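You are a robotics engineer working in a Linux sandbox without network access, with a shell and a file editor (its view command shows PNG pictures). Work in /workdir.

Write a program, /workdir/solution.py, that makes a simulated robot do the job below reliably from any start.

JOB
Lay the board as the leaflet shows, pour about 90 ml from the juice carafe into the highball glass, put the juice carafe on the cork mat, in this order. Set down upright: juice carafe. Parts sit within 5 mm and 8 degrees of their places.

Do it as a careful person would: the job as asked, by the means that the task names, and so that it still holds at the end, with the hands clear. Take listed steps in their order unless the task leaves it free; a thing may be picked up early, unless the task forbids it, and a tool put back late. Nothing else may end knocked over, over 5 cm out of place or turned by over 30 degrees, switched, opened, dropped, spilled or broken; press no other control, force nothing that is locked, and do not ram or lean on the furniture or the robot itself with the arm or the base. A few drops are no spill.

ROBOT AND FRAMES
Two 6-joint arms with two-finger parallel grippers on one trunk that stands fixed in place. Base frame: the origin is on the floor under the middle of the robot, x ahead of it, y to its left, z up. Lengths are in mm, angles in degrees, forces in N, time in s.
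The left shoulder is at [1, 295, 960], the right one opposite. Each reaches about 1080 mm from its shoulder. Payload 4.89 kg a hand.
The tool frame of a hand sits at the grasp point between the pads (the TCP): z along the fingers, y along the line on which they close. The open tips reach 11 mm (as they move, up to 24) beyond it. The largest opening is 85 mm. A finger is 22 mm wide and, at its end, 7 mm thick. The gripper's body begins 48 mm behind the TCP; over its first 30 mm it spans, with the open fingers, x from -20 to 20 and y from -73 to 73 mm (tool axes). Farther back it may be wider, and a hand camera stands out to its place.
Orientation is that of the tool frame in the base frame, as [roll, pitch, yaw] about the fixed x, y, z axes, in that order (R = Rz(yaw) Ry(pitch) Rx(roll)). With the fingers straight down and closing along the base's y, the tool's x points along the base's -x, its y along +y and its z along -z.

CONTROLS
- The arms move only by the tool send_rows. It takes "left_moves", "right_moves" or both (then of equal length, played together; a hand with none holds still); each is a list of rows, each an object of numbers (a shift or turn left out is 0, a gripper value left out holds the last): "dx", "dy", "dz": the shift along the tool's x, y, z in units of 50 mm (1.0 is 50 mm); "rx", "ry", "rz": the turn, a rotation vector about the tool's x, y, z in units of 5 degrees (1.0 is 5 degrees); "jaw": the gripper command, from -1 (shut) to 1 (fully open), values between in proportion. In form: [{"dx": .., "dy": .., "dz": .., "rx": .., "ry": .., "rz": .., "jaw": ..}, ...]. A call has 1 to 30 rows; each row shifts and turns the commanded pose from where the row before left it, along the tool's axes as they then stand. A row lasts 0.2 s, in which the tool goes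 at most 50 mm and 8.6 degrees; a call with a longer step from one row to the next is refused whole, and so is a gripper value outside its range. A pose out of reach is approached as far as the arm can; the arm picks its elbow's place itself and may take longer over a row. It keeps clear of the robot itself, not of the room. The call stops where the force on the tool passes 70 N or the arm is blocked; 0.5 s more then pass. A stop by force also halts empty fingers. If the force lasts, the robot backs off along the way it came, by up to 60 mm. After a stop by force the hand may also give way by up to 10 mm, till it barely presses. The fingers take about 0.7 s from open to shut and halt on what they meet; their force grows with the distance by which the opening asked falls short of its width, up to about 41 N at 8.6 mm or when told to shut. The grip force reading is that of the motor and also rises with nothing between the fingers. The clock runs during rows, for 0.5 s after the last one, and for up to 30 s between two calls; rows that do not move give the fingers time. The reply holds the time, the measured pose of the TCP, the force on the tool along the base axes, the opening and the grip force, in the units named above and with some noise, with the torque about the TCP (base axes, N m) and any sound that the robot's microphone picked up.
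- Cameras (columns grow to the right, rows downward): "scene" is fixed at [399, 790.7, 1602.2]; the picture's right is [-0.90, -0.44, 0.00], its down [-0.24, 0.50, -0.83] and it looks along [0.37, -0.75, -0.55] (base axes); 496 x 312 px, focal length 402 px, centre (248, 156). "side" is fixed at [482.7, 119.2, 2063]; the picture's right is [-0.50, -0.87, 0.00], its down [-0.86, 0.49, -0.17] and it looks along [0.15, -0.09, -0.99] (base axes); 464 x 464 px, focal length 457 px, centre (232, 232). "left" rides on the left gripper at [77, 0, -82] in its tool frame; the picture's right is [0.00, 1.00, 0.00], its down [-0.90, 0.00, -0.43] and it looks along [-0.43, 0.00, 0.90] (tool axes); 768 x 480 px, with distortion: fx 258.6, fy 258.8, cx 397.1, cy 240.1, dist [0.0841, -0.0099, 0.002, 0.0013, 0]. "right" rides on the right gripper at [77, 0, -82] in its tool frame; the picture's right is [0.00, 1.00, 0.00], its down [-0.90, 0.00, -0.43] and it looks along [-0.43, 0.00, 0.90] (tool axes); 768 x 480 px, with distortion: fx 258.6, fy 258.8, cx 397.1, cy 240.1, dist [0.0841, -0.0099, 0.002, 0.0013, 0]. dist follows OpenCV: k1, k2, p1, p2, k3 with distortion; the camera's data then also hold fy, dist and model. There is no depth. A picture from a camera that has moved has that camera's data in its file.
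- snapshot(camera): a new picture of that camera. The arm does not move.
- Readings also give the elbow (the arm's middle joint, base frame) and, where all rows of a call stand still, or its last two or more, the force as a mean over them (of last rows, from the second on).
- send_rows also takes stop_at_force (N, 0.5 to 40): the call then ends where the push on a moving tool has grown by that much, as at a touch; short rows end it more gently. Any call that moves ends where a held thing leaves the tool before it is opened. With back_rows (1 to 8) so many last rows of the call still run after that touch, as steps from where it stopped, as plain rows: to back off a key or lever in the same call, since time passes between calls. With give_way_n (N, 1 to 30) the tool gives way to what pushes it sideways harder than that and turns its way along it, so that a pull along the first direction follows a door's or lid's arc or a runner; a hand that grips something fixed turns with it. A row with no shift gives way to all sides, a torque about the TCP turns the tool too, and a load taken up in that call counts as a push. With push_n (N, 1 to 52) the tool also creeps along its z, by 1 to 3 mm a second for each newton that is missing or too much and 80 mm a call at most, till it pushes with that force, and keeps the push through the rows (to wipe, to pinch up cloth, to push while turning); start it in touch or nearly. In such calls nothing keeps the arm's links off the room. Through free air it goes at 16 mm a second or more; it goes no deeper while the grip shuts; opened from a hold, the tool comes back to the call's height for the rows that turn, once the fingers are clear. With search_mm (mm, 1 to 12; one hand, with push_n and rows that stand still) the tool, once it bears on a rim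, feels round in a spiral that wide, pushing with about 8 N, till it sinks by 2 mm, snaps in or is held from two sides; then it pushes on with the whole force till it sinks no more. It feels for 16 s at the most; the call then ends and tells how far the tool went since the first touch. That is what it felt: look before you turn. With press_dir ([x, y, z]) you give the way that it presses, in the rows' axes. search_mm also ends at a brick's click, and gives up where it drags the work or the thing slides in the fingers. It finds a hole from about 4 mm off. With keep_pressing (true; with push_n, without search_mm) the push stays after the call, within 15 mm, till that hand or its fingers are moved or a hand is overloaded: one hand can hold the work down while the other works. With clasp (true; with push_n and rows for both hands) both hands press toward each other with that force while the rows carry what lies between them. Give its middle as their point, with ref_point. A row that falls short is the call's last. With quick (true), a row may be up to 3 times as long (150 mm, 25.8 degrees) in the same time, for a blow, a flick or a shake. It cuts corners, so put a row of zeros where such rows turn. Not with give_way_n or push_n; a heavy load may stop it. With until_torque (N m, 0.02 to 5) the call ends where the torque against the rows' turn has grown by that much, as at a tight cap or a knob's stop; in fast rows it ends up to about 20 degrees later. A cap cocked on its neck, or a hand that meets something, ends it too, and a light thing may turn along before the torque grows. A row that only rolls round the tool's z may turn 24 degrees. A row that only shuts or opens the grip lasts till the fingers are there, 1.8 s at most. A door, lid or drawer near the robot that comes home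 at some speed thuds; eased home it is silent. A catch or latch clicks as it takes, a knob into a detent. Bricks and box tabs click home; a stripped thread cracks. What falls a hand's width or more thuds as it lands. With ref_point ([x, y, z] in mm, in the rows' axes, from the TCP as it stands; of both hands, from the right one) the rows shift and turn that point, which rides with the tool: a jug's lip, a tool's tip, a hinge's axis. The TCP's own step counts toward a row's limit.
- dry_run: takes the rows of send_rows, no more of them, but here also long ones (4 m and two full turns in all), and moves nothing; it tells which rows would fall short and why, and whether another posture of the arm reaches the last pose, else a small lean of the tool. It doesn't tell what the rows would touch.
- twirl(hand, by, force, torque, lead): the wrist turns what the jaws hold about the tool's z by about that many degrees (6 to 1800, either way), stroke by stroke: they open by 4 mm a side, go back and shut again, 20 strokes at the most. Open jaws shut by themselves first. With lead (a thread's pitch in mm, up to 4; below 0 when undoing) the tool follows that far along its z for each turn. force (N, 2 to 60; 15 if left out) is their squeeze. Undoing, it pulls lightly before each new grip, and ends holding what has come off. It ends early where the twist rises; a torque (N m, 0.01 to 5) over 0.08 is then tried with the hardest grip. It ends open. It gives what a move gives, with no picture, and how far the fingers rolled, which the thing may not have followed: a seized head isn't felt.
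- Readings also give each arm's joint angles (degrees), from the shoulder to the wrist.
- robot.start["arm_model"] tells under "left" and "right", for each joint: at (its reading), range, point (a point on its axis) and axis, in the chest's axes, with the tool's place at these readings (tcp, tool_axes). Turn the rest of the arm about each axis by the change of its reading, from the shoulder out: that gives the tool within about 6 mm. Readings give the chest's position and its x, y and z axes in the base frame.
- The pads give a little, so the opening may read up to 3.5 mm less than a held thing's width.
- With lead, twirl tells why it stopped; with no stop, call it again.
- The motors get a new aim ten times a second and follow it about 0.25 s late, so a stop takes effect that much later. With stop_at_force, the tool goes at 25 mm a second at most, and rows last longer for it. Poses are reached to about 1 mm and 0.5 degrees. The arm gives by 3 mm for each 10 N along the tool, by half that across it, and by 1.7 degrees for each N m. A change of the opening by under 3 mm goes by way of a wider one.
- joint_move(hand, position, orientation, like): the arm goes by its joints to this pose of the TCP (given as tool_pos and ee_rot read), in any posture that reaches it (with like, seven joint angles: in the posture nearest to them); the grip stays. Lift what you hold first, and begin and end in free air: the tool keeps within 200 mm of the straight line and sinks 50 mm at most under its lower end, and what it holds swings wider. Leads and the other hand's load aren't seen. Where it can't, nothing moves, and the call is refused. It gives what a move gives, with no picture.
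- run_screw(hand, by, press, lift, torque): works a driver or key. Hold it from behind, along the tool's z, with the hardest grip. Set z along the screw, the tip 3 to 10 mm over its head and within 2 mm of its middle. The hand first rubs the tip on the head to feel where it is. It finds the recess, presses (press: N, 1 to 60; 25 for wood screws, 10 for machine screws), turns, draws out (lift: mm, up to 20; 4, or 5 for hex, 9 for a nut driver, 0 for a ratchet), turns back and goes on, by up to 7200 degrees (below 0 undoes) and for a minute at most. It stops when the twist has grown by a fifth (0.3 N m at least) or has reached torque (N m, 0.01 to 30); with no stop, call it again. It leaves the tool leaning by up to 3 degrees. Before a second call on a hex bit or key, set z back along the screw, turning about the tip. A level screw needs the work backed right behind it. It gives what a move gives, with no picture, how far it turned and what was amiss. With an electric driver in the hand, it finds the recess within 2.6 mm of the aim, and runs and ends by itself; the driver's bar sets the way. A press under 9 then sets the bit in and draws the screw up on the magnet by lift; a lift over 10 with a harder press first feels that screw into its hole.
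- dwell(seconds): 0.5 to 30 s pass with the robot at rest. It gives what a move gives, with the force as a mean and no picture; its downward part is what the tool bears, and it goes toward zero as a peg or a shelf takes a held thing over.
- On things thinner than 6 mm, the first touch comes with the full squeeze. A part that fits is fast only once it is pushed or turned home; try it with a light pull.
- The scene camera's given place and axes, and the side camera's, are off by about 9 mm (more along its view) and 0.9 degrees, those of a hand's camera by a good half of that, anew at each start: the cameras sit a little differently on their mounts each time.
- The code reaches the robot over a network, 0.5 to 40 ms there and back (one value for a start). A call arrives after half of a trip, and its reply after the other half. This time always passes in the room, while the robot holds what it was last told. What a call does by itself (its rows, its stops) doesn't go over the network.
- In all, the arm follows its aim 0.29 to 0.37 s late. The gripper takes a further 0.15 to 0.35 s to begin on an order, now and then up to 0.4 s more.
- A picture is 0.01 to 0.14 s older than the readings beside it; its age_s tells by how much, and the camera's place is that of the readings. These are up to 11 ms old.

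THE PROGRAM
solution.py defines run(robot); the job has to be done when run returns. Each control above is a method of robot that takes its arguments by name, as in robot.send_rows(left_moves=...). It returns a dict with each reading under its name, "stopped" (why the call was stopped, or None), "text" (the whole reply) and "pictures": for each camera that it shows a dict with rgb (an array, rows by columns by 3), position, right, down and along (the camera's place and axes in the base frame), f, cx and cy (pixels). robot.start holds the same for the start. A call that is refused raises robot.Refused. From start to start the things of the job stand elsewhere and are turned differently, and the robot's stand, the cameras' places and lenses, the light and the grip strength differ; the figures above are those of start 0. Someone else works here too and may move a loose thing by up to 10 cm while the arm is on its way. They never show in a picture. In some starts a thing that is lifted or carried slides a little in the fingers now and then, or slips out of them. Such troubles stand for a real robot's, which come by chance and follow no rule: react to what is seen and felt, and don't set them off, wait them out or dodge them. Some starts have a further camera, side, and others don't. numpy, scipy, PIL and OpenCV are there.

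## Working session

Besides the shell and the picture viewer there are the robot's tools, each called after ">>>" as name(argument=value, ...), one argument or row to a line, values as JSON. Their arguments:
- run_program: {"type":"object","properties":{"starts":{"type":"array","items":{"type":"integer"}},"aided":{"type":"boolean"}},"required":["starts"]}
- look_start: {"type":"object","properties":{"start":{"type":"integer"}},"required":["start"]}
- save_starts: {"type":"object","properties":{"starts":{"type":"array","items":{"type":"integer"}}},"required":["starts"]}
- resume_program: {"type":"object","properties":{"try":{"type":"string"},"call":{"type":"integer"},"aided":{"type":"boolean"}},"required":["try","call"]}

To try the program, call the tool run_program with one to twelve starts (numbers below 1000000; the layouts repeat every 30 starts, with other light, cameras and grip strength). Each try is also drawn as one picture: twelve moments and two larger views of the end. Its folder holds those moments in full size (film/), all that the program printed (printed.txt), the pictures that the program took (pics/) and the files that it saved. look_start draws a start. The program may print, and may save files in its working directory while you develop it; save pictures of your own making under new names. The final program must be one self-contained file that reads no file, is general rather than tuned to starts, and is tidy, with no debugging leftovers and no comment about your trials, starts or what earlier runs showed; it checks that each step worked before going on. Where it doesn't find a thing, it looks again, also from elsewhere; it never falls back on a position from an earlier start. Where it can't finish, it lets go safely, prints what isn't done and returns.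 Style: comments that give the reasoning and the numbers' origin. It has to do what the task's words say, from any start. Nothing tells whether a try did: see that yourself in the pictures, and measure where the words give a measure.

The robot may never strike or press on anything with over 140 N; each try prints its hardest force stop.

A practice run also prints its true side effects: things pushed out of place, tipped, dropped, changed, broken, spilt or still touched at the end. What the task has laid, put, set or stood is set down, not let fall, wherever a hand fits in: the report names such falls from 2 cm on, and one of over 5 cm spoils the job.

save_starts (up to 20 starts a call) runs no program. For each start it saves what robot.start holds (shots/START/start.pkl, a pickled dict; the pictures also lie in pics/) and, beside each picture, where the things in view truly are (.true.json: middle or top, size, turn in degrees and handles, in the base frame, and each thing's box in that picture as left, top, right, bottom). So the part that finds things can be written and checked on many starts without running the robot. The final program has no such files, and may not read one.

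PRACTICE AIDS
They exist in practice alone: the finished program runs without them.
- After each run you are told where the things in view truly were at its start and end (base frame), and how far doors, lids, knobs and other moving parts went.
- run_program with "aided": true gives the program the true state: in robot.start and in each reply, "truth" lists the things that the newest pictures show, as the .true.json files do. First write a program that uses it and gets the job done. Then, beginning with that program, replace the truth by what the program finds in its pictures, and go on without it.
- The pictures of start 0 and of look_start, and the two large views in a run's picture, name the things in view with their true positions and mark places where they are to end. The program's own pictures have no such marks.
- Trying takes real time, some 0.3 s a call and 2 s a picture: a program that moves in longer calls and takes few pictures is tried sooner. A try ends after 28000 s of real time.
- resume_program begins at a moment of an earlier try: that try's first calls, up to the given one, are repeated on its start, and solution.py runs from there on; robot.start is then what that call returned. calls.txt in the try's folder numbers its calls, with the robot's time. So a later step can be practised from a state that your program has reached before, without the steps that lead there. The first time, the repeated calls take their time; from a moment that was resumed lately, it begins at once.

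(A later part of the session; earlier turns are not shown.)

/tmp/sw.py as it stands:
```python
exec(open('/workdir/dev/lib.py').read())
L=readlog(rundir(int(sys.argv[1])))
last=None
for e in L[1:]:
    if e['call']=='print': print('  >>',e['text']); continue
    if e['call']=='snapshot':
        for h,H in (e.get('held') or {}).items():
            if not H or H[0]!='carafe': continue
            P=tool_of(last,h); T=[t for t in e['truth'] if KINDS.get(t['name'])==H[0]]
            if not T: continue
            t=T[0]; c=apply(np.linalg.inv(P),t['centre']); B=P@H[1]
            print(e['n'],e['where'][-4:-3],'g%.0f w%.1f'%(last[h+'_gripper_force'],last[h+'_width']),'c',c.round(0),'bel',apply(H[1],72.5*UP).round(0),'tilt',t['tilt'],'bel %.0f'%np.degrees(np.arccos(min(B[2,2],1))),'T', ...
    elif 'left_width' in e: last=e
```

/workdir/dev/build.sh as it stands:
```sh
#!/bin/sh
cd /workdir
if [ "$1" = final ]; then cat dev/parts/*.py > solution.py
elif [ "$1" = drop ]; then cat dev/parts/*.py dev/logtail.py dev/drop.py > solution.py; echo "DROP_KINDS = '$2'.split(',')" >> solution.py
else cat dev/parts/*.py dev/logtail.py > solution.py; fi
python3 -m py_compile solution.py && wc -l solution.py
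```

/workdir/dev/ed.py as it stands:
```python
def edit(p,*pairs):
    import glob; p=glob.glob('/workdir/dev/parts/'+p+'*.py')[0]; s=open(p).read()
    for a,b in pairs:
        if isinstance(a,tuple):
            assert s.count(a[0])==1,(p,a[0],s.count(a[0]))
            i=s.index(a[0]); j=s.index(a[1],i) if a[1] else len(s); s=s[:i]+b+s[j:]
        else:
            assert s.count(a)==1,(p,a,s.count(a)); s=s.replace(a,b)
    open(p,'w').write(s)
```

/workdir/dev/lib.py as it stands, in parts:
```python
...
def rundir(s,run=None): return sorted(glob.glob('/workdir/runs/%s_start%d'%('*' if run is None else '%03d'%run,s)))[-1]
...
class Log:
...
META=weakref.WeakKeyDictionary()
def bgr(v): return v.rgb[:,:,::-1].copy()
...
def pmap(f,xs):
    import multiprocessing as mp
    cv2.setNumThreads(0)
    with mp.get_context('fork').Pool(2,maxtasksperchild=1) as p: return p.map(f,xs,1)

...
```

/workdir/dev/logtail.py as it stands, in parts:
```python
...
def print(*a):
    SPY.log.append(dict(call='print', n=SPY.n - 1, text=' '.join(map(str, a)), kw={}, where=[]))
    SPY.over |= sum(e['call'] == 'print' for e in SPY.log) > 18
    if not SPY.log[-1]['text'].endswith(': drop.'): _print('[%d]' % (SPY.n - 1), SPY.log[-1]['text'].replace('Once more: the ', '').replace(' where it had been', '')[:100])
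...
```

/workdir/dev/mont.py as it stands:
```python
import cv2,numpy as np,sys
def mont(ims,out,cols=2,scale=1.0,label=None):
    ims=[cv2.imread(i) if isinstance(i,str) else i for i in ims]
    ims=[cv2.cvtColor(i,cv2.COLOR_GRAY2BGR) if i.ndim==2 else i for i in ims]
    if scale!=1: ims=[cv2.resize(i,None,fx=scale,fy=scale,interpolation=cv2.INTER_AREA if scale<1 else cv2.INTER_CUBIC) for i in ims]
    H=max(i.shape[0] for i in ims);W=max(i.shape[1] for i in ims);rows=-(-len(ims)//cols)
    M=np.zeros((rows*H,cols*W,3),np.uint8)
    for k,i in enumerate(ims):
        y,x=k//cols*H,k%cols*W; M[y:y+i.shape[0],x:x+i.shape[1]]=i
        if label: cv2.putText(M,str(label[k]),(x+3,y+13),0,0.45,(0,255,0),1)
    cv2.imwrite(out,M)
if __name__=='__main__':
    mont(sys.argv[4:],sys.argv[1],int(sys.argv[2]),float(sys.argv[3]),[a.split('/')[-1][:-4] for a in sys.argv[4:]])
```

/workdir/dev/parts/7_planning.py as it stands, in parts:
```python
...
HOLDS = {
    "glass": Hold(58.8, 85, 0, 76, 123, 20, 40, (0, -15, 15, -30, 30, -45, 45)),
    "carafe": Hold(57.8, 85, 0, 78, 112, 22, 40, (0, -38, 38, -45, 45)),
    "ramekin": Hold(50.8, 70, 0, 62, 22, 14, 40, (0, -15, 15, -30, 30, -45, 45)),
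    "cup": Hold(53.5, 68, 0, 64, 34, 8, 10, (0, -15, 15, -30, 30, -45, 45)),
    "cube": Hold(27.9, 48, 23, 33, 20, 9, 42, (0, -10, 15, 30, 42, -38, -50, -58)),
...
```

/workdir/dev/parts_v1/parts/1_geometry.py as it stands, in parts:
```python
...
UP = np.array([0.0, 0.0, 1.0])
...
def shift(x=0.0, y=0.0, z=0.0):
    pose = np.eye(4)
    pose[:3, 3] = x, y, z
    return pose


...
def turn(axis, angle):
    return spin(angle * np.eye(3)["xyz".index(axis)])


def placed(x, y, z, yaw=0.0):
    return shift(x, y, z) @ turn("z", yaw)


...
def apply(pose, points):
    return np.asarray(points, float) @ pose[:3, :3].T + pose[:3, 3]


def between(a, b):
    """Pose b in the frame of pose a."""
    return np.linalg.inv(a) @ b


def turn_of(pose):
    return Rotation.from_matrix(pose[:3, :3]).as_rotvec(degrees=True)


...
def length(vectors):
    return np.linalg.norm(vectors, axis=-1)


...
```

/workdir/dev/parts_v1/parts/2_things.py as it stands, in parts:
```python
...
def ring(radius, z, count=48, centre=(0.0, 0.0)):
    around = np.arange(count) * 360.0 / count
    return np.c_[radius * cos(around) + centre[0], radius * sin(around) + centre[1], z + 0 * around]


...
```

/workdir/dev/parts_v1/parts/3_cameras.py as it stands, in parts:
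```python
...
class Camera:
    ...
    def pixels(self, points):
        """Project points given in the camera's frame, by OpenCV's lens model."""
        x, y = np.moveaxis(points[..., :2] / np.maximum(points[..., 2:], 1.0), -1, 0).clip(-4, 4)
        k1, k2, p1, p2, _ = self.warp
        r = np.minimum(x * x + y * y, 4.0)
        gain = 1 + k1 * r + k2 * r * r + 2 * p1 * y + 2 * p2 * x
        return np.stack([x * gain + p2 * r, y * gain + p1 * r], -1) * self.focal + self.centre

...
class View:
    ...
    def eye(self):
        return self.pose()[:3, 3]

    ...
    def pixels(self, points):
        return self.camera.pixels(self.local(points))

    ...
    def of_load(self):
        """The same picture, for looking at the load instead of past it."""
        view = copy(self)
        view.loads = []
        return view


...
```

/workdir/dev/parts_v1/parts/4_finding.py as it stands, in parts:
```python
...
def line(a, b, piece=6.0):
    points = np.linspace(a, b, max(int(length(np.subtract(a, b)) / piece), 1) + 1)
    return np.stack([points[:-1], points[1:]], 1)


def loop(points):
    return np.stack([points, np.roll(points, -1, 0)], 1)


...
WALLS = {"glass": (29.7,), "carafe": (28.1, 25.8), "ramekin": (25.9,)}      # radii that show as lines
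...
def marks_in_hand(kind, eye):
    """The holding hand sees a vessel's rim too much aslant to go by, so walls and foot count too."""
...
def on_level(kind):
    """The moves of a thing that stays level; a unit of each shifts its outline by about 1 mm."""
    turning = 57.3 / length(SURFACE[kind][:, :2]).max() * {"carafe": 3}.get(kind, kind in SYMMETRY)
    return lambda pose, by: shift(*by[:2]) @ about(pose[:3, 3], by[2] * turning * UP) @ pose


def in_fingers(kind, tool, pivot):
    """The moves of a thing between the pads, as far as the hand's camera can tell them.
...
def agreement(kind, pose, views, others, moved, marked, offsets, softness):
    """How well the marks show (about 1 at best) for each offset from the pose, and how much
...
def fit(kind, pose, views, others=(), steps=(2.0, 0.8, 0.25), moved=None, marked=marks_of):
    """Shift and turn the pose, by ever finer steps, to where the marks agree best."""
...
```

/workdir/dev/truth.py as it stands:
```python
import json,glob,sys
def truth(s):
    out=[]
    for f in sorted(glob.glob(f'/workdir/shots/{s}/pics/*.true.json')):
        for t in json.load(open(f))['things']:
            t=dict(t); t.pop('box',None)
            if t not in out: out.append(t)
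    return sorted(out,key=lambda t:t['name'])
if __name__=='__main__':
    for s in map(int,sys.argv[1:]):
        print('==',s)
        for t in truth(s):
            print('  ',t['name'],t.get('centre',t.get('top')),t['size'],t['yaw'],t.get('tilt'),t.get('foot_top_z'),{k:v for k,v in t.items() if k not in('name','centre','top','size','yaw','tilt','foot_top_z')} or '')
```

```bash
cd /workdir; python3 dev/trace.py 357 36 150 wedge | grep -v "snap/rest" | grep -v "look_round\|sweep" | cut -c1-125 | head -75; python3 /tmp/sw.py 357 | cut -c1-100
```

```text
81 advance/fetch/pick/park/go/move R14 t498 [ 360.8 -461.6 1276.2] l0 y0 w85.2 g0 F[-0.4 0.3 -0.4]
82 advance/fetch/pick/jaws L1 t499 [ 359.5 461.4 1275.2] l0 y0 w70.0 g0 F[-0.1 0.1 0.2]
83 advance/fetch/pick/go/move L19 t504 [ 806.1 46.8 1045.6] l29 y79 w70.0 g0 F[ 0.8 -0.4 -0.4]
85 advance/fetch/pick/snap SNAP wedge[801.5 23.3 954.4] y170
86 advance/fetch/pick/move L2 t512 [ 804.8 42.7 1039. ] l30 y81 w70.0 g0 F[ 0.3 -0.1 0.7]
87 advance/fetch/pick/take/feel L20 t516 [800. 13.7 987.1] l30 y81 w70.0 g0 F[0.8 0.7 0.7]
88 advance/fetch/pick/take/jaws L1 t518 [799.9 13.7 987.4] l30 y81 w56.1 g8 F[0.2 0.1 0.7]
89 advance/fetch/pick/take/rest L1 t519 [800. 13.7 987.4] l30 y81 w56.1 g8 F[-0.1 -0.4 0. ]
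90 advance/fetch/pick/move L9 t521 [ 800.5 13.5 1031.7] l30 y81 w56.1 g9 F[0.7 0.1 0.4]
91 vance/set_aside/carry_over/go/move L15 t525 [ 600.3 211. 1017. ] l40 y90 w56.1 g8 F[ 0.3 0.5 -1.5]
93 t_aside/carry_over/check_load/snap SNAP wedge[600. 249.5 997.4] y180
94 advance/set_aside/move L5 t528 [600. 211.3 991.6] l40 y90 w56.1 g8 F[ 0.7 -0.2 0.4]
95 advance/set_aside/feel L22 t532 [600. 211.5 967.3] l40 y90 w56.1 g8 F[-0.3 0.6 0.3] STOP stopped in row 20 (left hand): th
96 advance/set_aside/let_go/jaws L1 t533 [600. 211.5 967.3] l40 y90 w68.1 g0 F[-0.1 -0.2 -0.1]
97 advance/set_aside/let_go/move L8 t536 [ 600.3 167.5 1020.8] l40 y90 w68.1 g0 F[1.1 0.7 0.3]
99 advance/set_aside/snap SNAP wedge[600. 247.5 945.4] y-180
   >> Once more: the wedge did not show where it had been.
109 rest L4 t571 [ 582.7 228.1 1200.5] l25 y-30 w68.1 g0 F[-0.4 -0.3 -1. ]
110 advance/fetch/pick/jaws L1 t593 [ 582.7 228.1 1200.5] l25 y-30 w65.8 g0 F[-1.2 0.5 -0.3]
111 advance/fetch/pick/go/move L20 t598 [ 601. 221.8 1036.6] l0 y90 w65.8 g0 F[-0.1 0. -0.4]
113 advance/fetch/pick/snap SNAP wedge[600. 247.5 945.4] y-180
114 advance/fetch/pick/move L2 t603 [ 600.4 222.2 1025.6] l0 y90 w65.8 g0 F[-0.2 0.1 -0.3]
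115 advance/fetch/pick/take/feel L20 t608 [599.9 222.3 965.5] l0 y90 w65.8 g0 F[0.2 0.3 0.3]
116 advance/fetch/pick/take/jaws L1 t609 [599.9 222.3 965.6] l0 y90 w55.8 g6 F[-1. -0.5 0.3]
117 advance/fetch/pick/take/rest L1 t610 [599.9 222.3 965.6] l0 y90 w55.8 g6 F[-0.9 0.1 -0.3]
118 advance/fetch/pick/move L10 t613 [ 600.2 222.4 1020.4] l0 y90 w55.8 g6 F[-0.7 -0.6 -0.2]
119 vance/hand_over/carry_over/go/move L28 t619 [ 480. -40.1 1145.7] l40 y-70 w55.2 g5 F[ 0.2 0.8 -0.6]
121 nd_over/carry_over/check_load/snap SNAP wedge[ 486. -57. 1125.5] y19
122 advance/hand_over/jaws R1 t622 [ 361. -461.5 1276.3] l0 y0 w38.1 g0 F[ 0.1 -0.3 -0.2]
123 advance/hand_over/go/move R13 t625 [ 502.7 -101.2 1227.4] l29 y20 w38.1 g0 F[0.4 0.2 0.4]
124 advance/hand_over/move R6 t627 [ 494.8 -83.9 1192.4] l29 y20 w38.1 g0 F[ 0. -0.1 -0.5]
125 advance/hand_over/take/feel R10 t630 [ 491. -70.5 1166.4] l29 y20 w38.1 g0 F[-0.6 0. -0.9]
126 advance/hand_over/take/jaws R1 t632 [ 491.1 -70.5 1166.6] l29 y20 w21.8 g20 F[-1. 1. -1.]
127 advance/hand_over/take/rest R1 t632 [ 491.1 -70.5 1166.5] l29 y20 w21.8 g20 F[ 0.6 0.2 -0.1]
128 advance/hand_over/jaws L1 t634 [ 480. -40.1 1145.5] l40 y-70 w76.2 g0 F[-0.1 -0.1 0.6]
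129 advance/hand_over/move L7 t636 [ 469.1 -10.3 1183.2] l40 y-70 w76.2 g0 F[-0.7 -0.3 -0.2]
130 advance/hand_over/move R7 t638 [ 498.8 -92.6 1209.9] l29 y20 w21.8 g20 F[ 0.3 -0.7 -1.1]
131 advance/hand_over/park/go/move L14 t641 [ 360. 462.2 1276.2] l0 y-0 w76.2 g0 F[0.1 0.2 1. ]
132 advance/put/carry_over/go/move R16 t645 [ 704.2 -280.1 1172.2] l0 y93 w21.8 g20 F[-0.2 -0.1 -0.6]
134 nce/put/carry_over/check_load/snap SNAP wedge[ 704. -280. 1127.5] y93
135 advance/put/lower/move R2 t648 [ 704.1 -280. 1162.4] l0 y93 w21.8 g20 F[ 0.9 -0.3 -0.3]
136 advance/put/lower/feel R28 t653 [ 703.7 -279.6 1133.3] l0 y93 w21.8 g20 F[-0.6 -0.3 0.7] STOP stopped in row 22 (right ha
138 advance/put/lower/check_load/snap SNAP wedge[ 704. -279. 1088.5] y93
139 advance/put/let_go/jaws R1 t655 [ 703.7 -279.6 1133.3] l0 y93 w31.7 g0 F[ 0.5 0.8 -1. ]
140 advance/put/let_go/move R8 t657 [ 704. -279.9 1203.5] l0 y93 w31.7 g0 F[ 0.1 -0.2 -0.7]
142 advance/put/snap SNAP wedge[ 704. -279. 1087.5] y93
143 advance/fetch/pick/jaws R1 t663 [ 703.8 -279.7 1203.7] l0 y93 w70.7 g0 F[-0.3 0.5 0.2]
144 advance/fetch/pick/go/move R16 t667 [ 579. -321.1 1043.4] l0 y45 w70.7 g0 F[ 0.1 -0.2 0. ]
146 advance/fetch/pick/snap SNAP wedge[ 704. -279. 1087.5] y93
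147 advance/fetch/pick/move R2 t670 [ 579.5 -321.4 1033.7] l0 y45 w70.7 g0 F[0.3 0. 0.6]
148 advance/fetch/pick/take/feel R20 t674 [ 579.5 -321.6 974. ] l0 y45 w70.7 g0 F[-0.1 0.2 0.1]
149 advance/fetch/pick/take/jaws R1 t676 [ 579.5 -321.6 974.1] l0 y45 w51.1 g42 F[ 0.1 -1.1 0.3]
150 advance/fetch/pick/take/rest R1 t677 [ 579.5 -321.6 974.1] l0 y45 w51.1 g42 F[0.3 0.2 0.1]
  >> Once more: the wedge did not show where it had been.
204 ['pour'] g42 w57.5 c [25.  0. 30.] bel [24.  0. 31.] tilt 0 bel 0 T [-0.04 -0.03  0.02]
208 ['pour'] g41 w57.5 c [25.  0. 29.] bel [22.  0. 29.] tilt 1 bel 0 T [0.02 0.02 0.02]
212 ['pour'] g40 w57.5 c [26. -0. 30.] bel [24.  0. 30.] tilt 1 bel 0 T [-0.02 -0.01 -0.02]
216 ['pour'] g40 w57.4 c [25.  0. 30.] bel [23.  0. 29.] tilt 1 bel 0 T [-0.03 -0.02  0.03]
220 ['advance'] g40 w57.4 c [25.  0. 30.] bel [24.  0. 30.] tilt 53 bel 52 T [-0.01 -0.16  0.01]
230 ['pour'] g39 w57.4 c [25.  0. 30.] bel [24.  0. 31.] tilt 1 bel 0 T [0.01 0.04 0.  ]
234 ['pour'] g39 w57.4 c [25. -0. 30.] bel [23.  0. 29.] tilt 0 bel 0 T [-0.03  0.    0.01]
238 ['pour'] g39 w57.4 c [25. -0. 30.] bel [23.  0. 30.] tilt 1 bel 0 T [-0.01  0.01 -0.01]
  >> Poured 97 ml.
241 ['put'] g39 w57.4 c [26.  0. 31.] bel [24.  0. 31.] tilt 1 bel 0 T [-0.02  0.02 -0.01]
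245 ['put'] g39 w57.4 c [25.  0. 30.] bel [24.  0. 31.] tilt 0 bel 0 T [-0.04  0.01  0.01]
  >> Once more: the carafe did not show where it had been.
  >> All steps are done.
```

```bash
cd /workdir; cat runs/027_start341/printed.txt; dev/build.sh
```

```text
The wedge does not show well in the fingers.
The wedge does not show well in the fingers.
Once more: the fingers shut to 0 mm, which is not the ramekin.
Poured 91 ml.
All steps are done.
2249 solution.py
```

>>> run_program(
  starts=[351,355,75,78,127,305],
  aided=true,
)

```text
start 351: the program ran to its end; ended at 645 s after 350 calls; force stops 0; side effects: none; picture: runs/039_start351/film.png
truly, at the start (base frame, mm): serving board middle [718.0, -23.0, 956.0], turned -85.0 degrees; highball glass middle [582.0, -361.0, 1017.0], turned 130.0 degrees; large ice cube middle [822.0, 306.0, 963.0], turned 37.0 degrees; large ice cube middle [922.0, 179.0, 959.0], turned 0.0 degrees; large ice cube middle [1033.0, 250.0, 959.0], turned -27.0 degrees; large ice cube middle [648.0, 166.0, 959.0], turned 152.0 degrees; notched orange wedge middle [845.0, 92.0, 983.0], turned 127.0 degrees; almond ramekin middle [549.0, -221.0, 962.0], turned 53.0 degrees; copper straw middle [833.0, -108.0, 965.0], turned -83.0 degrees; juice carafe middle [697.0, -254.0, 1018.0], turned 21.0 degrees; cork mat top [720.0, -360.0, 950.0], turned -90.0 degrees; rocks glass middle [510.0, 10.0, 1002.0], turned -79.0 degrees
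truly, at the end (base frame, mm): serving board middle [718.0, -23.0, 956.0], turned -85.0 degrees; highball glass middle [730.0, 27.0, 1032.0], turned 137.0 degrees; large ice cube middle [732.0, 29.0, 1014.0], turned -14.0 degrees; large ice cube middle [730.0, 26.0, 1042.0], turned -46.0 degrees; large ice cube middle [729.0, 26.0, 1070.0], turned -90.0 degrees; large ice cube middle [730.0, 26.0, 986.0], turned 150.0 degrees; notched orange wedge middle [728.0, 54.0, 1103.0], turned 94.0 degrees; almond ramekin middle [739.0, -83.0, 977.0], turned 58.0 degrees; copper straw middle [672.0, -27.0, 964.0], turned -85.0 degrees; juice carafe middle [719.0, -360.0, 1023.0], turned 148.0 degrees; cork mat top [720.0, -360.0, 950.0], turned -90.0 degrees
[66] glass did not show.
[141] cube did not show.
[292] Poured 82 ml.
[328] Poured 84 ml.
[350] All steps are done.
real 804 cpu 117 sim 645 calls 351

start 355: the program ran to its end; ended at 1051 s after 516 calls; force stops 0; side effects: none; picture: runs/039_start355/film.png
truly, at the start (base frame, mm): serving board middle [752.0, -79.0, 956.0], turned -86.0 degrees; highball glass middle [520.0, -283.0, 1017.0], turned 123.0 degrees; large ice cube middle [697.0, 217.0, 963.0], turned -79.0 degrees; large ice cube middle [734.0, 87.0, 959.0], turned -49.0 degrees; large ice cube middle [631.0, -1.0, 959.0], turned 28.0 degrees; large ice cube middle [881.0, 228.0, 959.0], turned 77.0 degrees; notched orange wedge middle [881.0, 141.0, 983.0], turned -120.0 degrees; almond ramekin middle [610.0, -264.0, 962.0], turned -9.0 degrees; copper straw middle [886.0, -187.0, 965.0], turned -106.0 degrees; juice carafe middle [777.0, -261.0, 1018.0], turned -85.0 degrees; cork mat top [720.0, -360.0, 950.0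], turned -90.0 degrees; rocks glass middle [510.0, 10.0, 1002.0], turned -79.0 degrees
truly, at the end (base frame, mm): serving board middle [752.0, -79.0, 956.0], turned -86.0 degrees; highball glass middle [763.0, -27.0, 1032.0], turned 142.0 degrees; large ice cube middle [759.0, -33.0, 1014.0], turned -113.0 degrees; large ice cube middle [765.0, -32.0, 1042.0], turned -57.0 degrees; large ice cube middle [765.0, -22.0, 986.0], turned -25.0 degrees; large ice cube middle [766.0, -29.0, 1070.0], turned 124.0 degrees; notched orange wedge middle [763.0, 0.0, 1103.0], turned 94.0 degrees; almond ramekin middle [772.0, -138.0, 977.0], turned -19.0 degrees; copper straw middle [706.0, -80.0, 964.0], turned -86.0 degrees; juice carafe middle [777.0, -262.0, 1018.0], turned -85.0 degrees; cork mat top [720.0, -360.0, 950.0], turned -90.0 degrees; straw rest middle [886.0, -187.0, 955.0], turned -106.0 degrees; cork mat middle [720.0, -360.0, 948.0], turned -90.0 degrees; rocks glass middle [510.0, 10.0, 1002.0], turned -79.0 degrees; drink leaflet middle [1039.0, -72.0, 1078.0], turned -87.0 degrees
[153] The wedge does not show well in the fingers.
[157] The wedge does not show well in the fingers.
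[170] wedge did not show.
[221] straw did not show.
[250] fingers shut to 62 mm, which is not the carafe.
[269] fingers shut to 62 mm, which is not the carafe.
[288] fingers shut to 62 mm, which is not the carafe.
[307] fingers shut to 62 mm, which is not the carafe.
[326] fingers shut to 61 mm, which is not the carafe.
[345] fingers shut to 62 mm, which is not the carafe.
[364] fingers shut to 60 mm, which is not the carafe.
[383] fingers shut to 62 mm, which is not the carafe.
[402] fingers shut to 61 mm, which is not the carafe.
[421] fingers shut to 62 mm, which is not the carafe.
[440] fingers shut to 60 mm, which is not the carafe.
[459] fingers shut to 62 mm, which is not the carafe.
[478] fingers shut to 63 mm, which is not the carafe.
[497] fingers shut to 60 mm, which is not the carafe.
[516] fingers shut to 61 mm, which is not the carafe.
real 1059 cpu 261 sim 1051 calls 517

start 75: the program ran to its end; ended at 821 s after 442 calls; force stops 0; side effects: none; picture: runs/039_start75/film.png
truly, at the start (base frame, mm): serving board middle [723.0, -119.0, 956.0], turned -55.0 degrees; highball glass middle [544.0, -356.0, 1017.0], turned 164.0 degrees; large ice cube middle [590.0, 245.0, 959.0], turned 113.0 degrees; large ice cube middle [652.0, 112.0, 959.0], turned 157.0 degrees; large ice cube middle [720.0, 104.0, 959.0], turned -152.0 degrees; large ice cube middle [614.0, 177.0, 959.0], turned -109.0 degrees; notched orange wedge middle [795.0, 61.0, 983.0], turned -85.0 degrees; almond ramekin middle [526.0, -138.0, 962.0], turned -139.0 degrees; copper straw middle [890.0, -38.0, 965.0], turned -103.0 degrees; juice carafe middle [946.0, -322.0, 1018.0], turned -175.0 degrees; cork mat top [720.0, -360.0, 950.0], turned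 -90.0 degrees; rocks glass middle [510.0, 10.0, 1002.0], turned -79.0 degrees
truly, at the end (base frame, mm): serving board middle [723.0, -119.0, 956.0], turned -55.0 degrees; highball glass middle [708.0, -70.0, 1032.0], turned 112.0 degrees; large ice cube middle [709.0, -72.0, 986.0], turned 60.0 degrees; large ice cube middle [706.0, -67.0, 1042.0], turned 135.0 degrees; large ice cube middle [707.0, -68.0, 1070.0], turned -150.0 degrees; large ice cube middle [707.0, -68.0, 1014.0], turned -150.0 degrees; notched orange wedge middle [693.0, -47.0, 1103.0], turned 124.0 degrees; almond ramekin middle [772.0, -161.0, 977.0], turned -180.0 degrees; copper straw middle [685.0, -144.0, 964.0], turned -55.0 degrees; juice carafe middle [718.0, -359.0, 1023.0], turned -135.0 degrees; cork mat top [720.0, -360.0, 950.0], turned -90.0 degrees
[47] right arm stopped on its way: stopped in row 11 (right hand): the held thing left the tool; the comm
[88] glass did not show.
[194] glass did not show.
[235] right arm stopped on its way: stopped in row 8 (right hand): the held thing left the tool; the comma
[276] straw did not show.
[344] Poured 71 ml.
[365] carafe did not show.
[411] Poured 88 ml.
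[431] carafe did not show.
[442] All steps are done.
real 1060 cpu 142 sim 821 calls 443

start 78: the program ran to its end; ended at 674 s after 377 calls; force stops 0; side effects: none; picture: runs/039_start78/film.png
truly, at the start (base frame, mm): serving board middle [719.0, -12.0, 956.0], turned -89.0 degrees; highball glass middle [694.0, -389.0, 1017.0], turned 140.0 degrees; large ice cube middle [635.0, 181.0, 959.0], turned 134.0 degrees; large ice cube middle [909.0, 293.0, 959.0], turned 177.0 degrees; large ice cube middle [675.0, 376.0, 963.0], turned 163.0 degrees; large ice cube middle [767.0, 367.0, 963.0], turned 64.0 degrees; notched orange wedge middle [838.0, 185.0, 983.0], turned -101.0 degrees; almond ramekin middle [546.0, -281.0, 962.0], turned -51.0 degrees; copper straw middle [859.0, 5.0, 965.0], turned -77.0 degrees; juice carafe middle [547.0, -184.0, 1018.0], turned 41.0 degrees; cork mat top [720.0, -260.0, 950.0], turned -90.0 degrees; rocks glass middle [510.0, 110.0, 1002.0], turned -79.0 degrees
truly, at the end (base frame, mm): serving board middle [719.0, -12.0, 956.0], turned -89.0 degrees; highball glass middle [737.0, 39.0, 1032.0], turned 170.0 degrees; large ice cube middle [740.0, 39.0, 986.0], turned 120.0 degrees; large ice cube middle [739.0, 38.0, 1070.0], turned 133.0 degrees; large ice cube middle [739.0, 40.0, 1014.0], turned 120.0 degrees; large ice cube middle [737.0, 38.0, 1042.0], turned 179.0 degrees; notched orange wedge middle [737.0, 67.0, 1103.0], turned 90.0 degrees; almond ramekin middle [735.0, -75.0, 977.0], turned -95.0 degrees; copper straw middle [673.0, -14.0, 964.0], turned -89.0 degrees; juice carafe middle [719.0, -260.0, 1023.0], turned 79.0 degrees; cork mat top [720.0, -260.0, 950.0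], turned -90.0 degrees
[122] glass did not show.
[178] cube did not show.
[346] Poured 89 ml.
[366] carafe did not show.
[377] All steps are done.
real 839 cpu 112 sim 674 calls 378

start 127: the program ran to its end; ended at 579 s after 305 calls; force stops 0; side effects: none; picture: runs/039_start127/film.png
truly, at the start (base frame, mm): serving board middle [772.0, -196.0, 956.0], turned -90.0 degrees; highball glass middle [508.0, -516.0, 1017.0], turned -80.0 degrees; large ice cube middle [626.0, 42.0, 959.0], turned -49.0 degrees; large ice cube middle [735.0, 72.0, 959.0], turned -158.0 degrees; large ice cube middle [841.0, 94.0, 959.0], turned -75.0 degrees; large ice cube middle [498.0, -219.0, 959.0], turned 157.0 degrees; notched orange wedge middle [818.0, 3.0, 983.0], turned -60.0 degrees; almond ramekin middle [873.0, -417.0, 962.0], turned 6.0 degrees; copper straw middle [882.0, -117.0, 965.0], turned -98.0 degrees; juice carafe middle [574.0, -306.0, 1018.0], turned 151.0 degrees; cork mat top [720.0, -410.0, 950.0], turned -90.0 degrees; rocks glass middle [510.0, -40.0, 1002.0], turned -79.0 degrees
truly, at the end (base frame, mm): serving board middle [772.0, -196.0, 956.0], turned -90.0 degrees; highball glass middle [787.0, -146.0, 1032.0], turned -156.0 degrees; large ice cube middle [788.0, -142.0, 1014.0], turned -46.0 degrees; large ice cube middle [784.0, -150.0, 1042.0], turned 163.0 degrees; large ice cube middle [785.0, -146.0, 1070.0], turned -45.0 degrees; large ice cube middle [789.0, -143.0, 986.0], turned -166.0 degrees; notched orange wedge middle [789.0, -119.0, 1103.0], turned -91.0 degrees; almond ramekin middle [788.0, -259.0, 977.0], turned -25.0 degrees; copper straw middle [727.0, -197.0, 964.0], turned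 -91.0 degrees; juice carafe middle [723.0, -415.0, 1023.0], turned -148.0 degrees; cork mat top [720.0, -410.0, 950.0], turned -90.0 degrees
[228] straw did not show.
[284] Poured 91 ml.
[305] All steps are done.
real 721 cpu 117 sim 579 calls 306

start 305: the program ran to its end; ended at 582 s after 302 calls; force stops 0; side effects: none; picture: runs/039_start305/film.png
truly, at the start (base frame, mm): serving board middle [770.0, -12.0, 956.0], turned -99.0 degrees; highball glass middle [630.0, -26.0, 1017.0], turned -112.0 degrees; large ice cube middle [756.0, 227.0, 959.0], turned 48.0 degrees; large ice cube middle [544.0, 213.0, 959.0], turned 130.0 degrees; large ice cube middle [634.0, 298.0, 959.0], turned -88.0 degrees; large ice cube middle [638.0, 214.0, 959.0], turned 49.0 degrees; notched orange wedge middle [858.0, 172.0, 983.0], turned -79.0 degrees; almond ramekin middle [509.0, -239.0, 962.0], turned -96.0 degrees; copper straw middle [917.0, 60.0, 965.0], turned -86.0 degrees; juice carafe middle [606.0, -128.0, 1018.0], turned -53.0 degrees; cork mat top [720.0, -260.0, 950.0], turned -90.0 degrees; rocks glass middle [510.0, 110.0, 1002.0], turned -79.0 degrees
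truly, at the end (base frame, mm): serving board middle [770.0, -12.0, 956.0], turned -99.0 degrees; highball glass middle [793.0, 37.0, 1032.0], turned -90.0 degrees; large ice cube middle [793.0, 37.0, 1070.0], turned 37.0 degrees; large ice cube middle [795.0, 34.0, 986.0], turned 139.0 degrees; large ice cube middle [792.0, 39.0, 1042.0], turned -130.0 degrees; large ice cube middle [792.0, 38.0, 1014.0], turned 34.0 degrees; notched orange wedge middle [798.0, 64.0, 1103.0], turned -98.0 degrees; almond ramekin middle [777.0, -75.0, 977.0], turned -150.0 degrees; copper straw middle [725.0, -4.0, 964.0], turned 82.0 degrees; juice carafe middle [720.0, -260.0, 1023.0], turned -102.0 degrees; cork mat top [720.0, -260.0, 950.0], turned -90.0 degrees
[131] cube did not show.
[270] Poured 89 ml.
[290] carafe did not show.
[302] All steps are done.
real 739 cpu 115 sim 582 calls 303
```

```bash
cd /workdir; sed -i "s/,'T',np.round(last\[h+'_wrist_torque'\],2))/,'az%d'%lean_and_yaw(np.linalg.inv(H[1]))[1],'dyaw%d'%wrapped(t['yaw']-90-yaw_of(B)))/; s/c.round(0)/c.round().astype(int)/; s/UP).round(0)/UP).round().astype(int)/; s/e\['where'\]\[-4:-3\]/e['where'][-3][:5]/" /tmp/sw.py; for s in 351 75 78 127 305; do echo == $s; python3 /tmp/sw.py $s | grep -v "Once more\|All steps" | awk '$2!="gauge" || ++k%3==1' | tr -s ' '; done;  python3 dev/trace.py 355 233 242 carafe | cut -c1-120
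```

```text
== 351
258 carry g19 w57.6 c [24 0 30] bel [24 0 31] tilt 0 bel 0 az-20 dyaw0
262 gauge g18 w57.6 c [25 0 30] bel [23 0 30] tilt 0 bel 0 az-20 dyaw0
274 pour g18 w56.7 c [24 0 33] bel [24 0 30] tilt 52 bel 52 az-20 dyaw0
284 gauge g18 w56.7 c [22 0 33] bel [23 0 33] tilt 2 bel 0 az-19 dyaw1
 >> Poured 82 ml.
295 carry g18 w56.7 c [22 0 33] bel [23 0 32] tilt 2 bel 0 az-19 dyaw1
298 carry g20 w55.3 c [24 0 35] bel [23 0 32] tilt 2 bel 0 az-19 dyaw-3
316 carry g19 w58.0 c [25 0 31] bel [24 0 31] tilt 0 bel 0 az-20 dyaw-1
320 gauge g19 w58.0 c [26 0 31] bel [24 0 31] tilt 0 bel 0 az-20 dyaw-1
 >> Poured 84 ml.
331 carry g19 w57.6 c [25 0 32] bel [24 0 31] tilt 0 bel 0 az-20 dyaw-2
335 lower g18 w57.6 c [25 -1 31] bel [24 0 31] tilt 0 bel 0 az-20 dyaw-2
== 75
298 carry g22 w58.0 c [24 0 30] bel [24 0 31] tilt 0 bel 0 az-20 dyaw0
302 gauge g22 w58.0 c [24 0 30] bel [24 0 31] tilt 0 bel 0 az-20 dyaw0
314 gauge g21 w58.0 c [24 0 30] bel [23 0 32] tilt 3 bel 0 az-20 dyaw0
318 pour g21 w57.8 c [24 0 31] bel [23 0 32] tilt 54 bel 52 az-20 dyaw0
336 gauge g20 w56.5 c [22 0 32] bel [23 0 32] tilt 2 bel 0 az-20 dyaw1
 >> Poured 71 ml.
347 carry g20 w56.5 c [22 1 33] bel [23 0 32] tilt 1 bel 0 az-19 dyaw0
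350 carry g19 w56.5 c [22 1 33] bel [23 0 32] tilt 1 bel 0 az-19 dyaw1
378 carry g21 w58.4 c [25 0 30] bel [24 0 31] tilt 0 bel 0 az-20 dyaw0
382 gauge g22 w58.4 c [24 0 30] bel [24 0 31] tilt 0 bel 0 az-20 dyaw0
394 pour g21 w58.1 c [24 0 31] bel [23 0 29] tilt 64 bel 64 az-20 dyaw0
403 gauge g19 w57.3 c [24 1 32] bel [24 0 31] tilt 1 bel 0 az-20 dyaw0
 >> Poured 88 ml.
414 carry g19 w57.3 c [24 0 33] bel [23 0 30] tilt 1 bel 0 az-20 dyaw0
418 lower g19 w57.3 c [25 1 32] bel [24 0 31] tilt 1 bel 0 az-20 dyaw0
== 78
312 carry g19 w57.5 c [25 0 31] bel [24 0 31] tilt 0 bel 0 az0 dyaw3
316 gauge g20 w57.5 c [24 0 32] bel [24 0 31] tilt 0 bel 0 az0 dyaw3
328 pour g20 w57.5 c [25 0 32] bel [24 0 31] tilt 52 bel 52 az0 dyaw1
338 gauge g20 w57.5 c [25 0 32] bel [24 0 31] tilt 0 bel 0 az0 dyaw3
 >> Poured 89 ml.
349 carry g20 w57.5 c [25 0 31] bel [24 0 31] tilt 0 bel 0 az0 dyaw3
353 lower g20 w57.5 c [24 1 32] bel [24 0 31] tilt 0 bel 0 az0 dyaw3
== 127
250 carry g22 w57.0 c [24 0 32] bel [24 0 31] tilt 0 bel 0 az0 dyaw1
254 gauge g23 w57.0 c [24 0 31] bel [24 0 30] tilt 0 bel 0 az0 dyaw1
266 pour g22 w57.0 c [24 1 32] bel [23 0 30] tilt 53 bel 52 az0 dyaw0
276 gauge g23 w57.0 c [24 0 32] bel [25 0 32] tilt 0 bel 0 az0 dyaw1
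 >> Poured 91 ml.
287 carry g24 w57.0 c [24 0 31] bel [24 0 30] tilt 0 bel 0 az0 dyaw1
291 lower g23 w57.0 c [24 0 31] bel [24 0 33] tilt 3 bel 0 az0 dyaw1
== 305
236 carry g23 w57.0 c [24 0 32] bel [24 0 31] tilt 1 bel 0 az-56 dyaw2
240 gauge g23 w57.0 c [24 0 32] bel [24 0 31] tilt 0 bel 0 az-56 dyaw2
252 pour g23 w57.0 c [24 0 32] bel [24 0 31] tilt 52 bel 52 az-56 dyaw1
262 gauge g23 w57.0 c [23 0 33] bel [24 0 31] tilt 0 bel 0 az-56 dyaw2
 >> Poured 89 ml.
273 carry g23 w57.0 c [24 0 32] bel [24 0 31] tilt 0 bel 0 az-56 dyaw2
277 lower g23 w57.0 c [23 0 32] bel [24 0 31] tilt 0 bel 0 az-56 dyaw2
233 advance/fetch/relay/pick/go/move R20 t469 [ 777.1 -261.2 1124.8] l0 y7 w85.3 g0 F[0.2 0.5 0.7]
234 advance/fetch/relay/pick/snap/rest R1 t470 [ 777.1 -261.1 1124.9] l0 y7 w85.3 g0 F[0.9 0.3 0.2]
235 advance/fetch/relay/pick/snap SNAP carafe[ 777. -261. 945.] y-175
236 advance/fetch/relay/pick/move R2 t471 [ 776.9 -260.8 1115. ] l0 y5 w85.3 g0 F[-0.2 -0.3 -0.2]
237 advance/fetch/relay/pick/take/feel R21 t476 [ 778.2 -260.4 1053.3] l0 y5 w85.3 g0 F[ 0.1 -0.2 -0.1]
238 advance/fetch/relay/pick/take/jaws R1 t478 [ 778.4 -260.6 1055.2] l0 y5 w61.9 g20 F[-1.6 -0.6 5.1]
239 advance/fetch/relay/pick/take/rest R1 t479 [ 778.4 -260.6 1055.2] l0 y5 w61.9 g20 F[-0.6 1.1 4.6]
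240 advance/fetch/relay/pick/take/jaws R1 t480 [ 778.4 -260.6 1055.4] l0 y5 w85.2 g0 F[-0.4 0.2 -0.1]
241 advance/fetch/relay/pick/take/move R8 t483 [ 777.5 -261.2 1124.5] l0 y5 w85.2 g0 F[-0.2 -0.1 0.4]
242 k/search/review/look_round/go/move R9 t485 [ 759.4 -268.4 1323.3] l25 y30 w85.2 g0 F[ 0.9 -0.4 -0.8]
```

```bash
cd /workdir; cat > dev/t_inhand2.py <<'E'
import os; os.environ['OPENBLAS_NUM_THREADS']='1'
exec(open('/workdir/dev/lib.py').read())
def one(d):
    G=Log(d); out=[]; ims=[]
    for v in G.views:
        M=META[v]; H=(M['held'] or {}).get(M['name'])
        if not H or H[0]!='carafe' or 'pour' not in M['where']: continue
        P=M['tool']; t=[t for t in M['truth'] if t['name']=='juice carafe'][0]
        if not out: first=H[1]
        if length(apply(np.linalg.inv(P),t['centre'])-apply(first,72.5*UP))>1.8: continue
        moved=in_fingers('carafe',P,HOLDS['carafe'].height*UP); B=P@first
        s=fit('carafe',B,[v.of_load()],(),(1.2,.6,.25),moved,marks_in_hand); s0=fit('carafe',B,[v.of_load()],(),(.05,),moved,marks_in_hand)
        sl=between(B,s.pose); out.append('%.1f/%.1f/%.2f+%.2f'%(turn_of(sl)[1],apply(sl,102*UP)[2]-102,s0.score,s.score-s0.score))
        if len(out)==2:
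            im=np.uint8(np.clip(bgr(v)/np.exp(v.camera.white[::-1])*190,0,255))
            for f,pts,_ in marks_in_hand('carafe',apply(np.linalg.inv(B),v.eye())):
                for q in v.pixels(apply(B,pts.mean(1))): cv2.circle(im,tuple(q.round().astype(int).tolist()),0,(0,255,0),-1)
            ims.append(im[:,270:530])
    return d[-10:]+' '+' '.join(out),ims
R=pmap(one,[rundir(s,r) for r,s in eval(sys.argv[1])])
for r,_ in R: print(r)
cv2.imwrite('v/show.png',cv2.resize(np.hstack([i for _,I in R for i in I][:4]),None,fx=1.5,fy=1.5,interpolation=cv2.INTER_CUBIC))
E
python3 dev/t_inhand2.py '[(39,75),(39,127),(38,357),(29,345),(39,351),(39,78),(39,305),(29,351),(29,355)]'
```

```text
39_start75 -1.9/1.0/0.15+0.25 -2.0/0.9/0.17+0.24 -2.4/0.4/0.17+0.26 -2.3/0.4/0.19+0.24 -2.8/0.2/0.17+0.19 0.5/2.3/0.17+0.20 -1.2/0.8/0.15+0.23 -0.6/1.2/0.18+0.20 -1.1/1.0/0.19+0.18 -1.0/1.0/0.20+0.18 -2.1/0.3/0.24+0.15 0.6/1.2/0.27+0.08 -2.5/-0.6/0.24+0.04 1.2/1.8/0.21+0.13
9_start127 -2.9/-1.2/0.36+0.06 0.8/1.2/0.36+0.09 0.6/1.1/0.38+0.02 0.8/1.2/0.34+0.09 -2.8/-1.2/0.37+0.07 0.7/1.2/0.36+0.06 -2.1/-0.8/0.40+-0.02 -2.4/-1.0/0.35+0.05
8_start357 -0.4/-0.0/0.33+0.01 2.3/1.4/0.36+0.08 -0.4/0.0/0.44+0.01
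9_start345 -0.1/0.0/0.41+-0.00 -0.1/0.0/0.47+-0.00 -0.0/0.0/0.43+-0.01
9_start351 -1.9/-0.2/0.28+0.18 -1.9/-0.2/0.29+0.17 -1.9/-0.2/0.29+0.07 -1.6/-0.4/0.31+0.14 -3.3/-0.8/0.20+0.19 -0.9/-0.2/0.39+0.02 -0.9/-0.2/0.37+0.02 1.1/0.8/0.36+0.07 -1.6/-0.6/0.41+0.02
39_start78 0.2/0.3/0.48+0.00 0.2/0.2/0.48+0.00 -0.0/0.3/0.53+0.00 0.2/0.2/0.48+0.01 -3.9/-2.3/0.44+-0.06 -0.0/0.2/0.43+0.00 -3.0/-1.4/0.50+-0.05 0.2/0.3/0.42+0.01
9_start305 -1.7/-1.0/0.39+0.01 -2.2/-1.2/0.39+0.00 -0.4/0.2/0.39+0.14 -1.7/-1.0/0.39+0.01 -0.1/0.5/0.34+0.04 -0.4/0.2/0.36+0.10 -0.4/0.2/0.39+0.14 -0.4/0.2/0.35+0.11
9_start351 0.2/1.8/0.21+0.19 0.2/1.8/0.20+0.20 0.8/1.4/0.20+0.22 0.2/1.8/0.21+0.20 0.0/0.6/0.31+0.08 0.0/0.6/0.31+0.08 -0.0/0.6/0.33+0.09 -0.0/0.6/0.34+0.05 -0.0/1.2/0.30+0.08 -0.0/1.2/0.31+0.08 -0.2/1.5/0.28+0.11 0.0/1.2/0.36+0.08 -0.6/1.4/0.20+0.18
9_start355 0.6/0.0/0.40+0.01 -1.7/0.0/0.32+0.07
```

View /workdir/v/show.png

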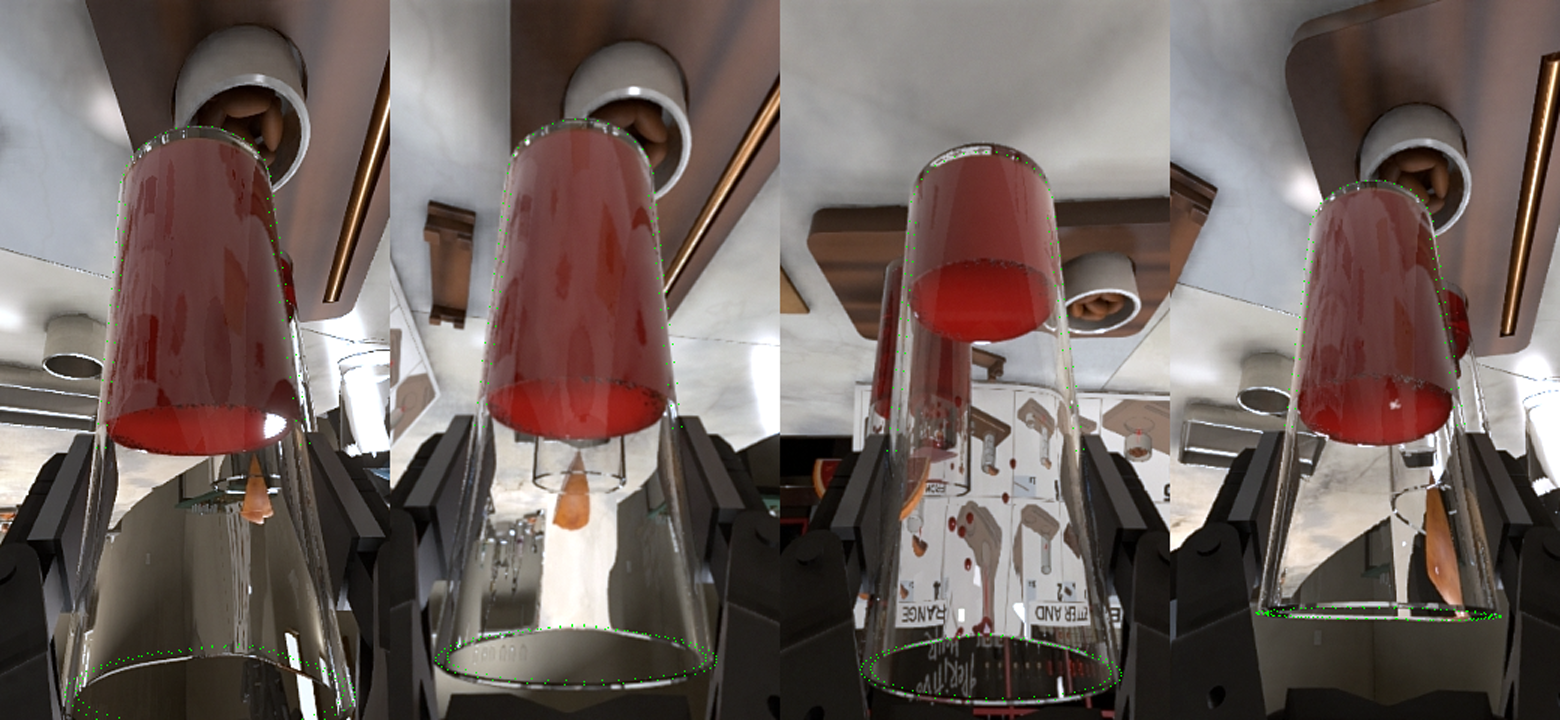

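```bash
cd /workdir; cat > dev/t_inhand3.py <<'E'
import os; os.environ['OPENBLAS_NUM_THREADS']='1'
exec(open('/workdir/dev/lib.py').read())
Z=np.arange(-2,15,1.); Z2=np.arange(140,149,.5); RR=np.arange(24,31,.4)
def one(d):
    G=Log(d); out=[]
    for v in G.views:
        M=META[v]; H=(M['held'] or {}).get(M['name'])
        if not H or H[0]!='carafe' or 'gauge' not in M['where']: continue
        t=[t for t in M['truth'] if t['name']=='juice carafe'][0]
        if t['tilt']: continue
        B=placed(*t['centre'],t['yaw']-90)@shift(z=-72.5); w=v.of_load(); eye=apply(np.linalg.inv(B),v.eye()); F=turn("z", np.angle(eye @ (1, 1j, 0), True))
        def sc(L): return agreement('carafe',B,[w],(),on_level('carafe'),lambda k,e:[('edge',apply(F,L),1.)],np.zeros((1,3)),.15)[0][0]
        def arc(r,z,s): L=loop(ring(r,z)); return L[(s*L[:,:,0]).min(1)>12]
        def wall(r): x=r*r/length(eye[:2]); return np.vstack([line(12*UP,85*UP)+(x,s*np.sqrt(r*r-x*x),0) for s in(-1,1)])
        out.append(np.r_[[sc(arc(28.1,z,1)) for z in Z],[sc(arc(27.7,z,-1)) for z in Z2],[sc(arc(27.7,z,1)) for z in Z2],[sc(wall(r)) for r in RR]])
    return np.mean(out,0)
R=np.array(pmap(one,[rundir(s,r) for r,s in eval(sys.argv[1])]))
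i=0
for name,X in (('foot',Z),('far rim',Z2),('near rim',Z2),('wall',RR)):
    print(name,X[0],X[1]-X[0])
    for r in R: print(' '.join('%3d'%x for x in 100*r[i:i+len(X)]))
    i+=len(X)
E
python3 dev/t_inhand3.py '[(39,75),(39,127),(39,351),(39,78),(39,305),(29,351)]'
```

```text
foot -2.0 1.0
 14  12  10  17  27  32  25  21  19  24  33  32  21   9   6   5   4
 -2   1  12  28  37  32  20  11  12  21  28  24  15   8   5   4   3
  0   6  15  30  41  34  22  23  32  35  36  40  27   9   0  -1  -2
  5   7  10  17  27  33  32  23  15  18  30  34  25  13   3   0   0
  0   1   4  12  29  43  39  24  26  39  45  48  47  24  11   8   6
  9  17  27  37  42  41  37  33  32  34  34  29  21  13   6   1   0
far rim 140.0 0.5
-15 -14 -13 -15 -15 -13 -11  -8   2  21  29  34  27  12   4   0  -5  -5
-13 -14 -16 -17 -16 -11   3  20  36  35  36  23   8   0  -6  -8  -8  -8
-17 -17 -16 -15 -13 -13  -7   3  23  32  36  22  10   0  -2  -4  -3  -3
-13 -13 -15 -14 -12 -12  -9   0  13  30  40  39  24   3  -4  -4  -4  -4
-17 -15 -15 -17 -17 -16 -15 -11   1  27  43  44  40  13   0  -1  -2  -1
 17  15  10   3  -2  -6  -7  -6  -3   6  19  22  28  24  10   0  -2  -4
near rim 140.0 0.5
 -5  -6  -5  -6  -5  -6  -8  -2   0   0   0   0   0   0   0   0   0   0
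  2  -1  -6  -9  -5  -1   0   0   0   0   0   0   0   0   0   0   0   0
  5   0  -4  -4  -1  -3   0   0   0   0   0   0   0   0   0   0   0   0
 14   9  -1  -8 -12  -4   0   0   0   0   0   0   0   0   0   0   0   0
  0  -2  -2   0   1   1   1   4   1   0   0   0   0   0   0   0   0   0
-11  -9  -7  -4  -4  -4  -5  -4  -5   9  22  20  26   7  -4   0   3   9
wall 24.0 0.3999999999999986
 31  33  36  38  37  36  36  38  42  42  39  32  19   7   4   5   4   0
 34  39  41  40  37  35  33  33  35  36  33  27  21  14   9   6   3   2
 25  29  32  34  36  39  40  37  33  35  41  39  24   8   1   0  -1  -1
 35  38  41  41  39  37  34  30  30  35  37  29  18  10   6   5   5   4
 41  40  39  40  39  42  43  40  34  35  40  36  21   6   0  -1   0   0
 28  30  32  33  35  35  33  32  35  41  44  37  23  12   4   0   0   0
```

```bash
cd /workdir; python3 - <<'E'
import sys; sys.path.insert(0,'dev')
from ed import edit
edit('4',
('''    foot = loop(ring(WALLS[kind][0], 3.5))
''','''    # The carafe's foot shows two lines, the glass's and the juice's; one alone could be either.
    feet = [loop(ring(WALLS[kind][0], z)) for z in ((2.7, 8.7) if kind == "carafe" else (3.5,))]
'''),
('''            ("edge", apply(facing, foot[foot[:, :, 0].min(1) > x]), 0.5)]''','''            *[("edge", apply(facing, foot[foot[:, :, 0].min(1) > x]), 0.5) for foot in feet]]'''))
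E
python3 dev/t_inhand2.py '[(39,75),(39,127),(38,357),(29,345),(39,351),(39,78),(39,305),(29,351),(29,355)]' | sed 's#/0\.[0-9]*+-*0\.[0-9]*##g'
```

```text
39_start75 0.4/2.2 0.5/2.2 0.4/2.4 0.6/2.2 0.1/1.6 -0.0/2.0 1.5/2.6 1.6/2.6 1.4/2.4 1.3/2.4 0.8/1.8 -0.1/0.8 -0.7/0.3 0.5/1.5
9_start127 0.5/1.1 0.5/1.1 0.2/0.9 0.5/1.1 0.3/0.8 0.5/1.1 0.2/0.1 0.5/1.1
8_start357 2.3/1.4 1.7/1.2 2.1/1.2
9_start345 -0.2/-0.0 -0.2/-0.0 -0.7/-0.2
9_start351 0.8/1.4 0.8/1.2 0.8/1.4 0.8/1.2 -1.2/0.2 0.8/0.6 0.8/0.6 0.8/0.6 0.8/0.6
39_start78 0.0/0.3 0.0/0.2 0.1/0.2 0.2/0.2 -0.5/-0.4 -0.1/0.2 0.1/0.2 -0.0/0.3
9_start305 -0.6/0.0 -0.6/-0.0 -0.4/0.2 -0.7/0.0 -0.6/-0.0 -0.7/0.0 -0.4/0.2 -0.6/0.0
9_start351 0.6/1.8 0.6/1.8 0.6/1.5 0.6/1.8 0.2/0.6 0.2/0.6 0.2/0.6 0.4/0.3 -0.2/1.2 -0.2/1.4 -0.2/1.5 -0.2/1.5 -0.8/1.4
9_start355 0.6/0.0 -0.2/-0.8
```

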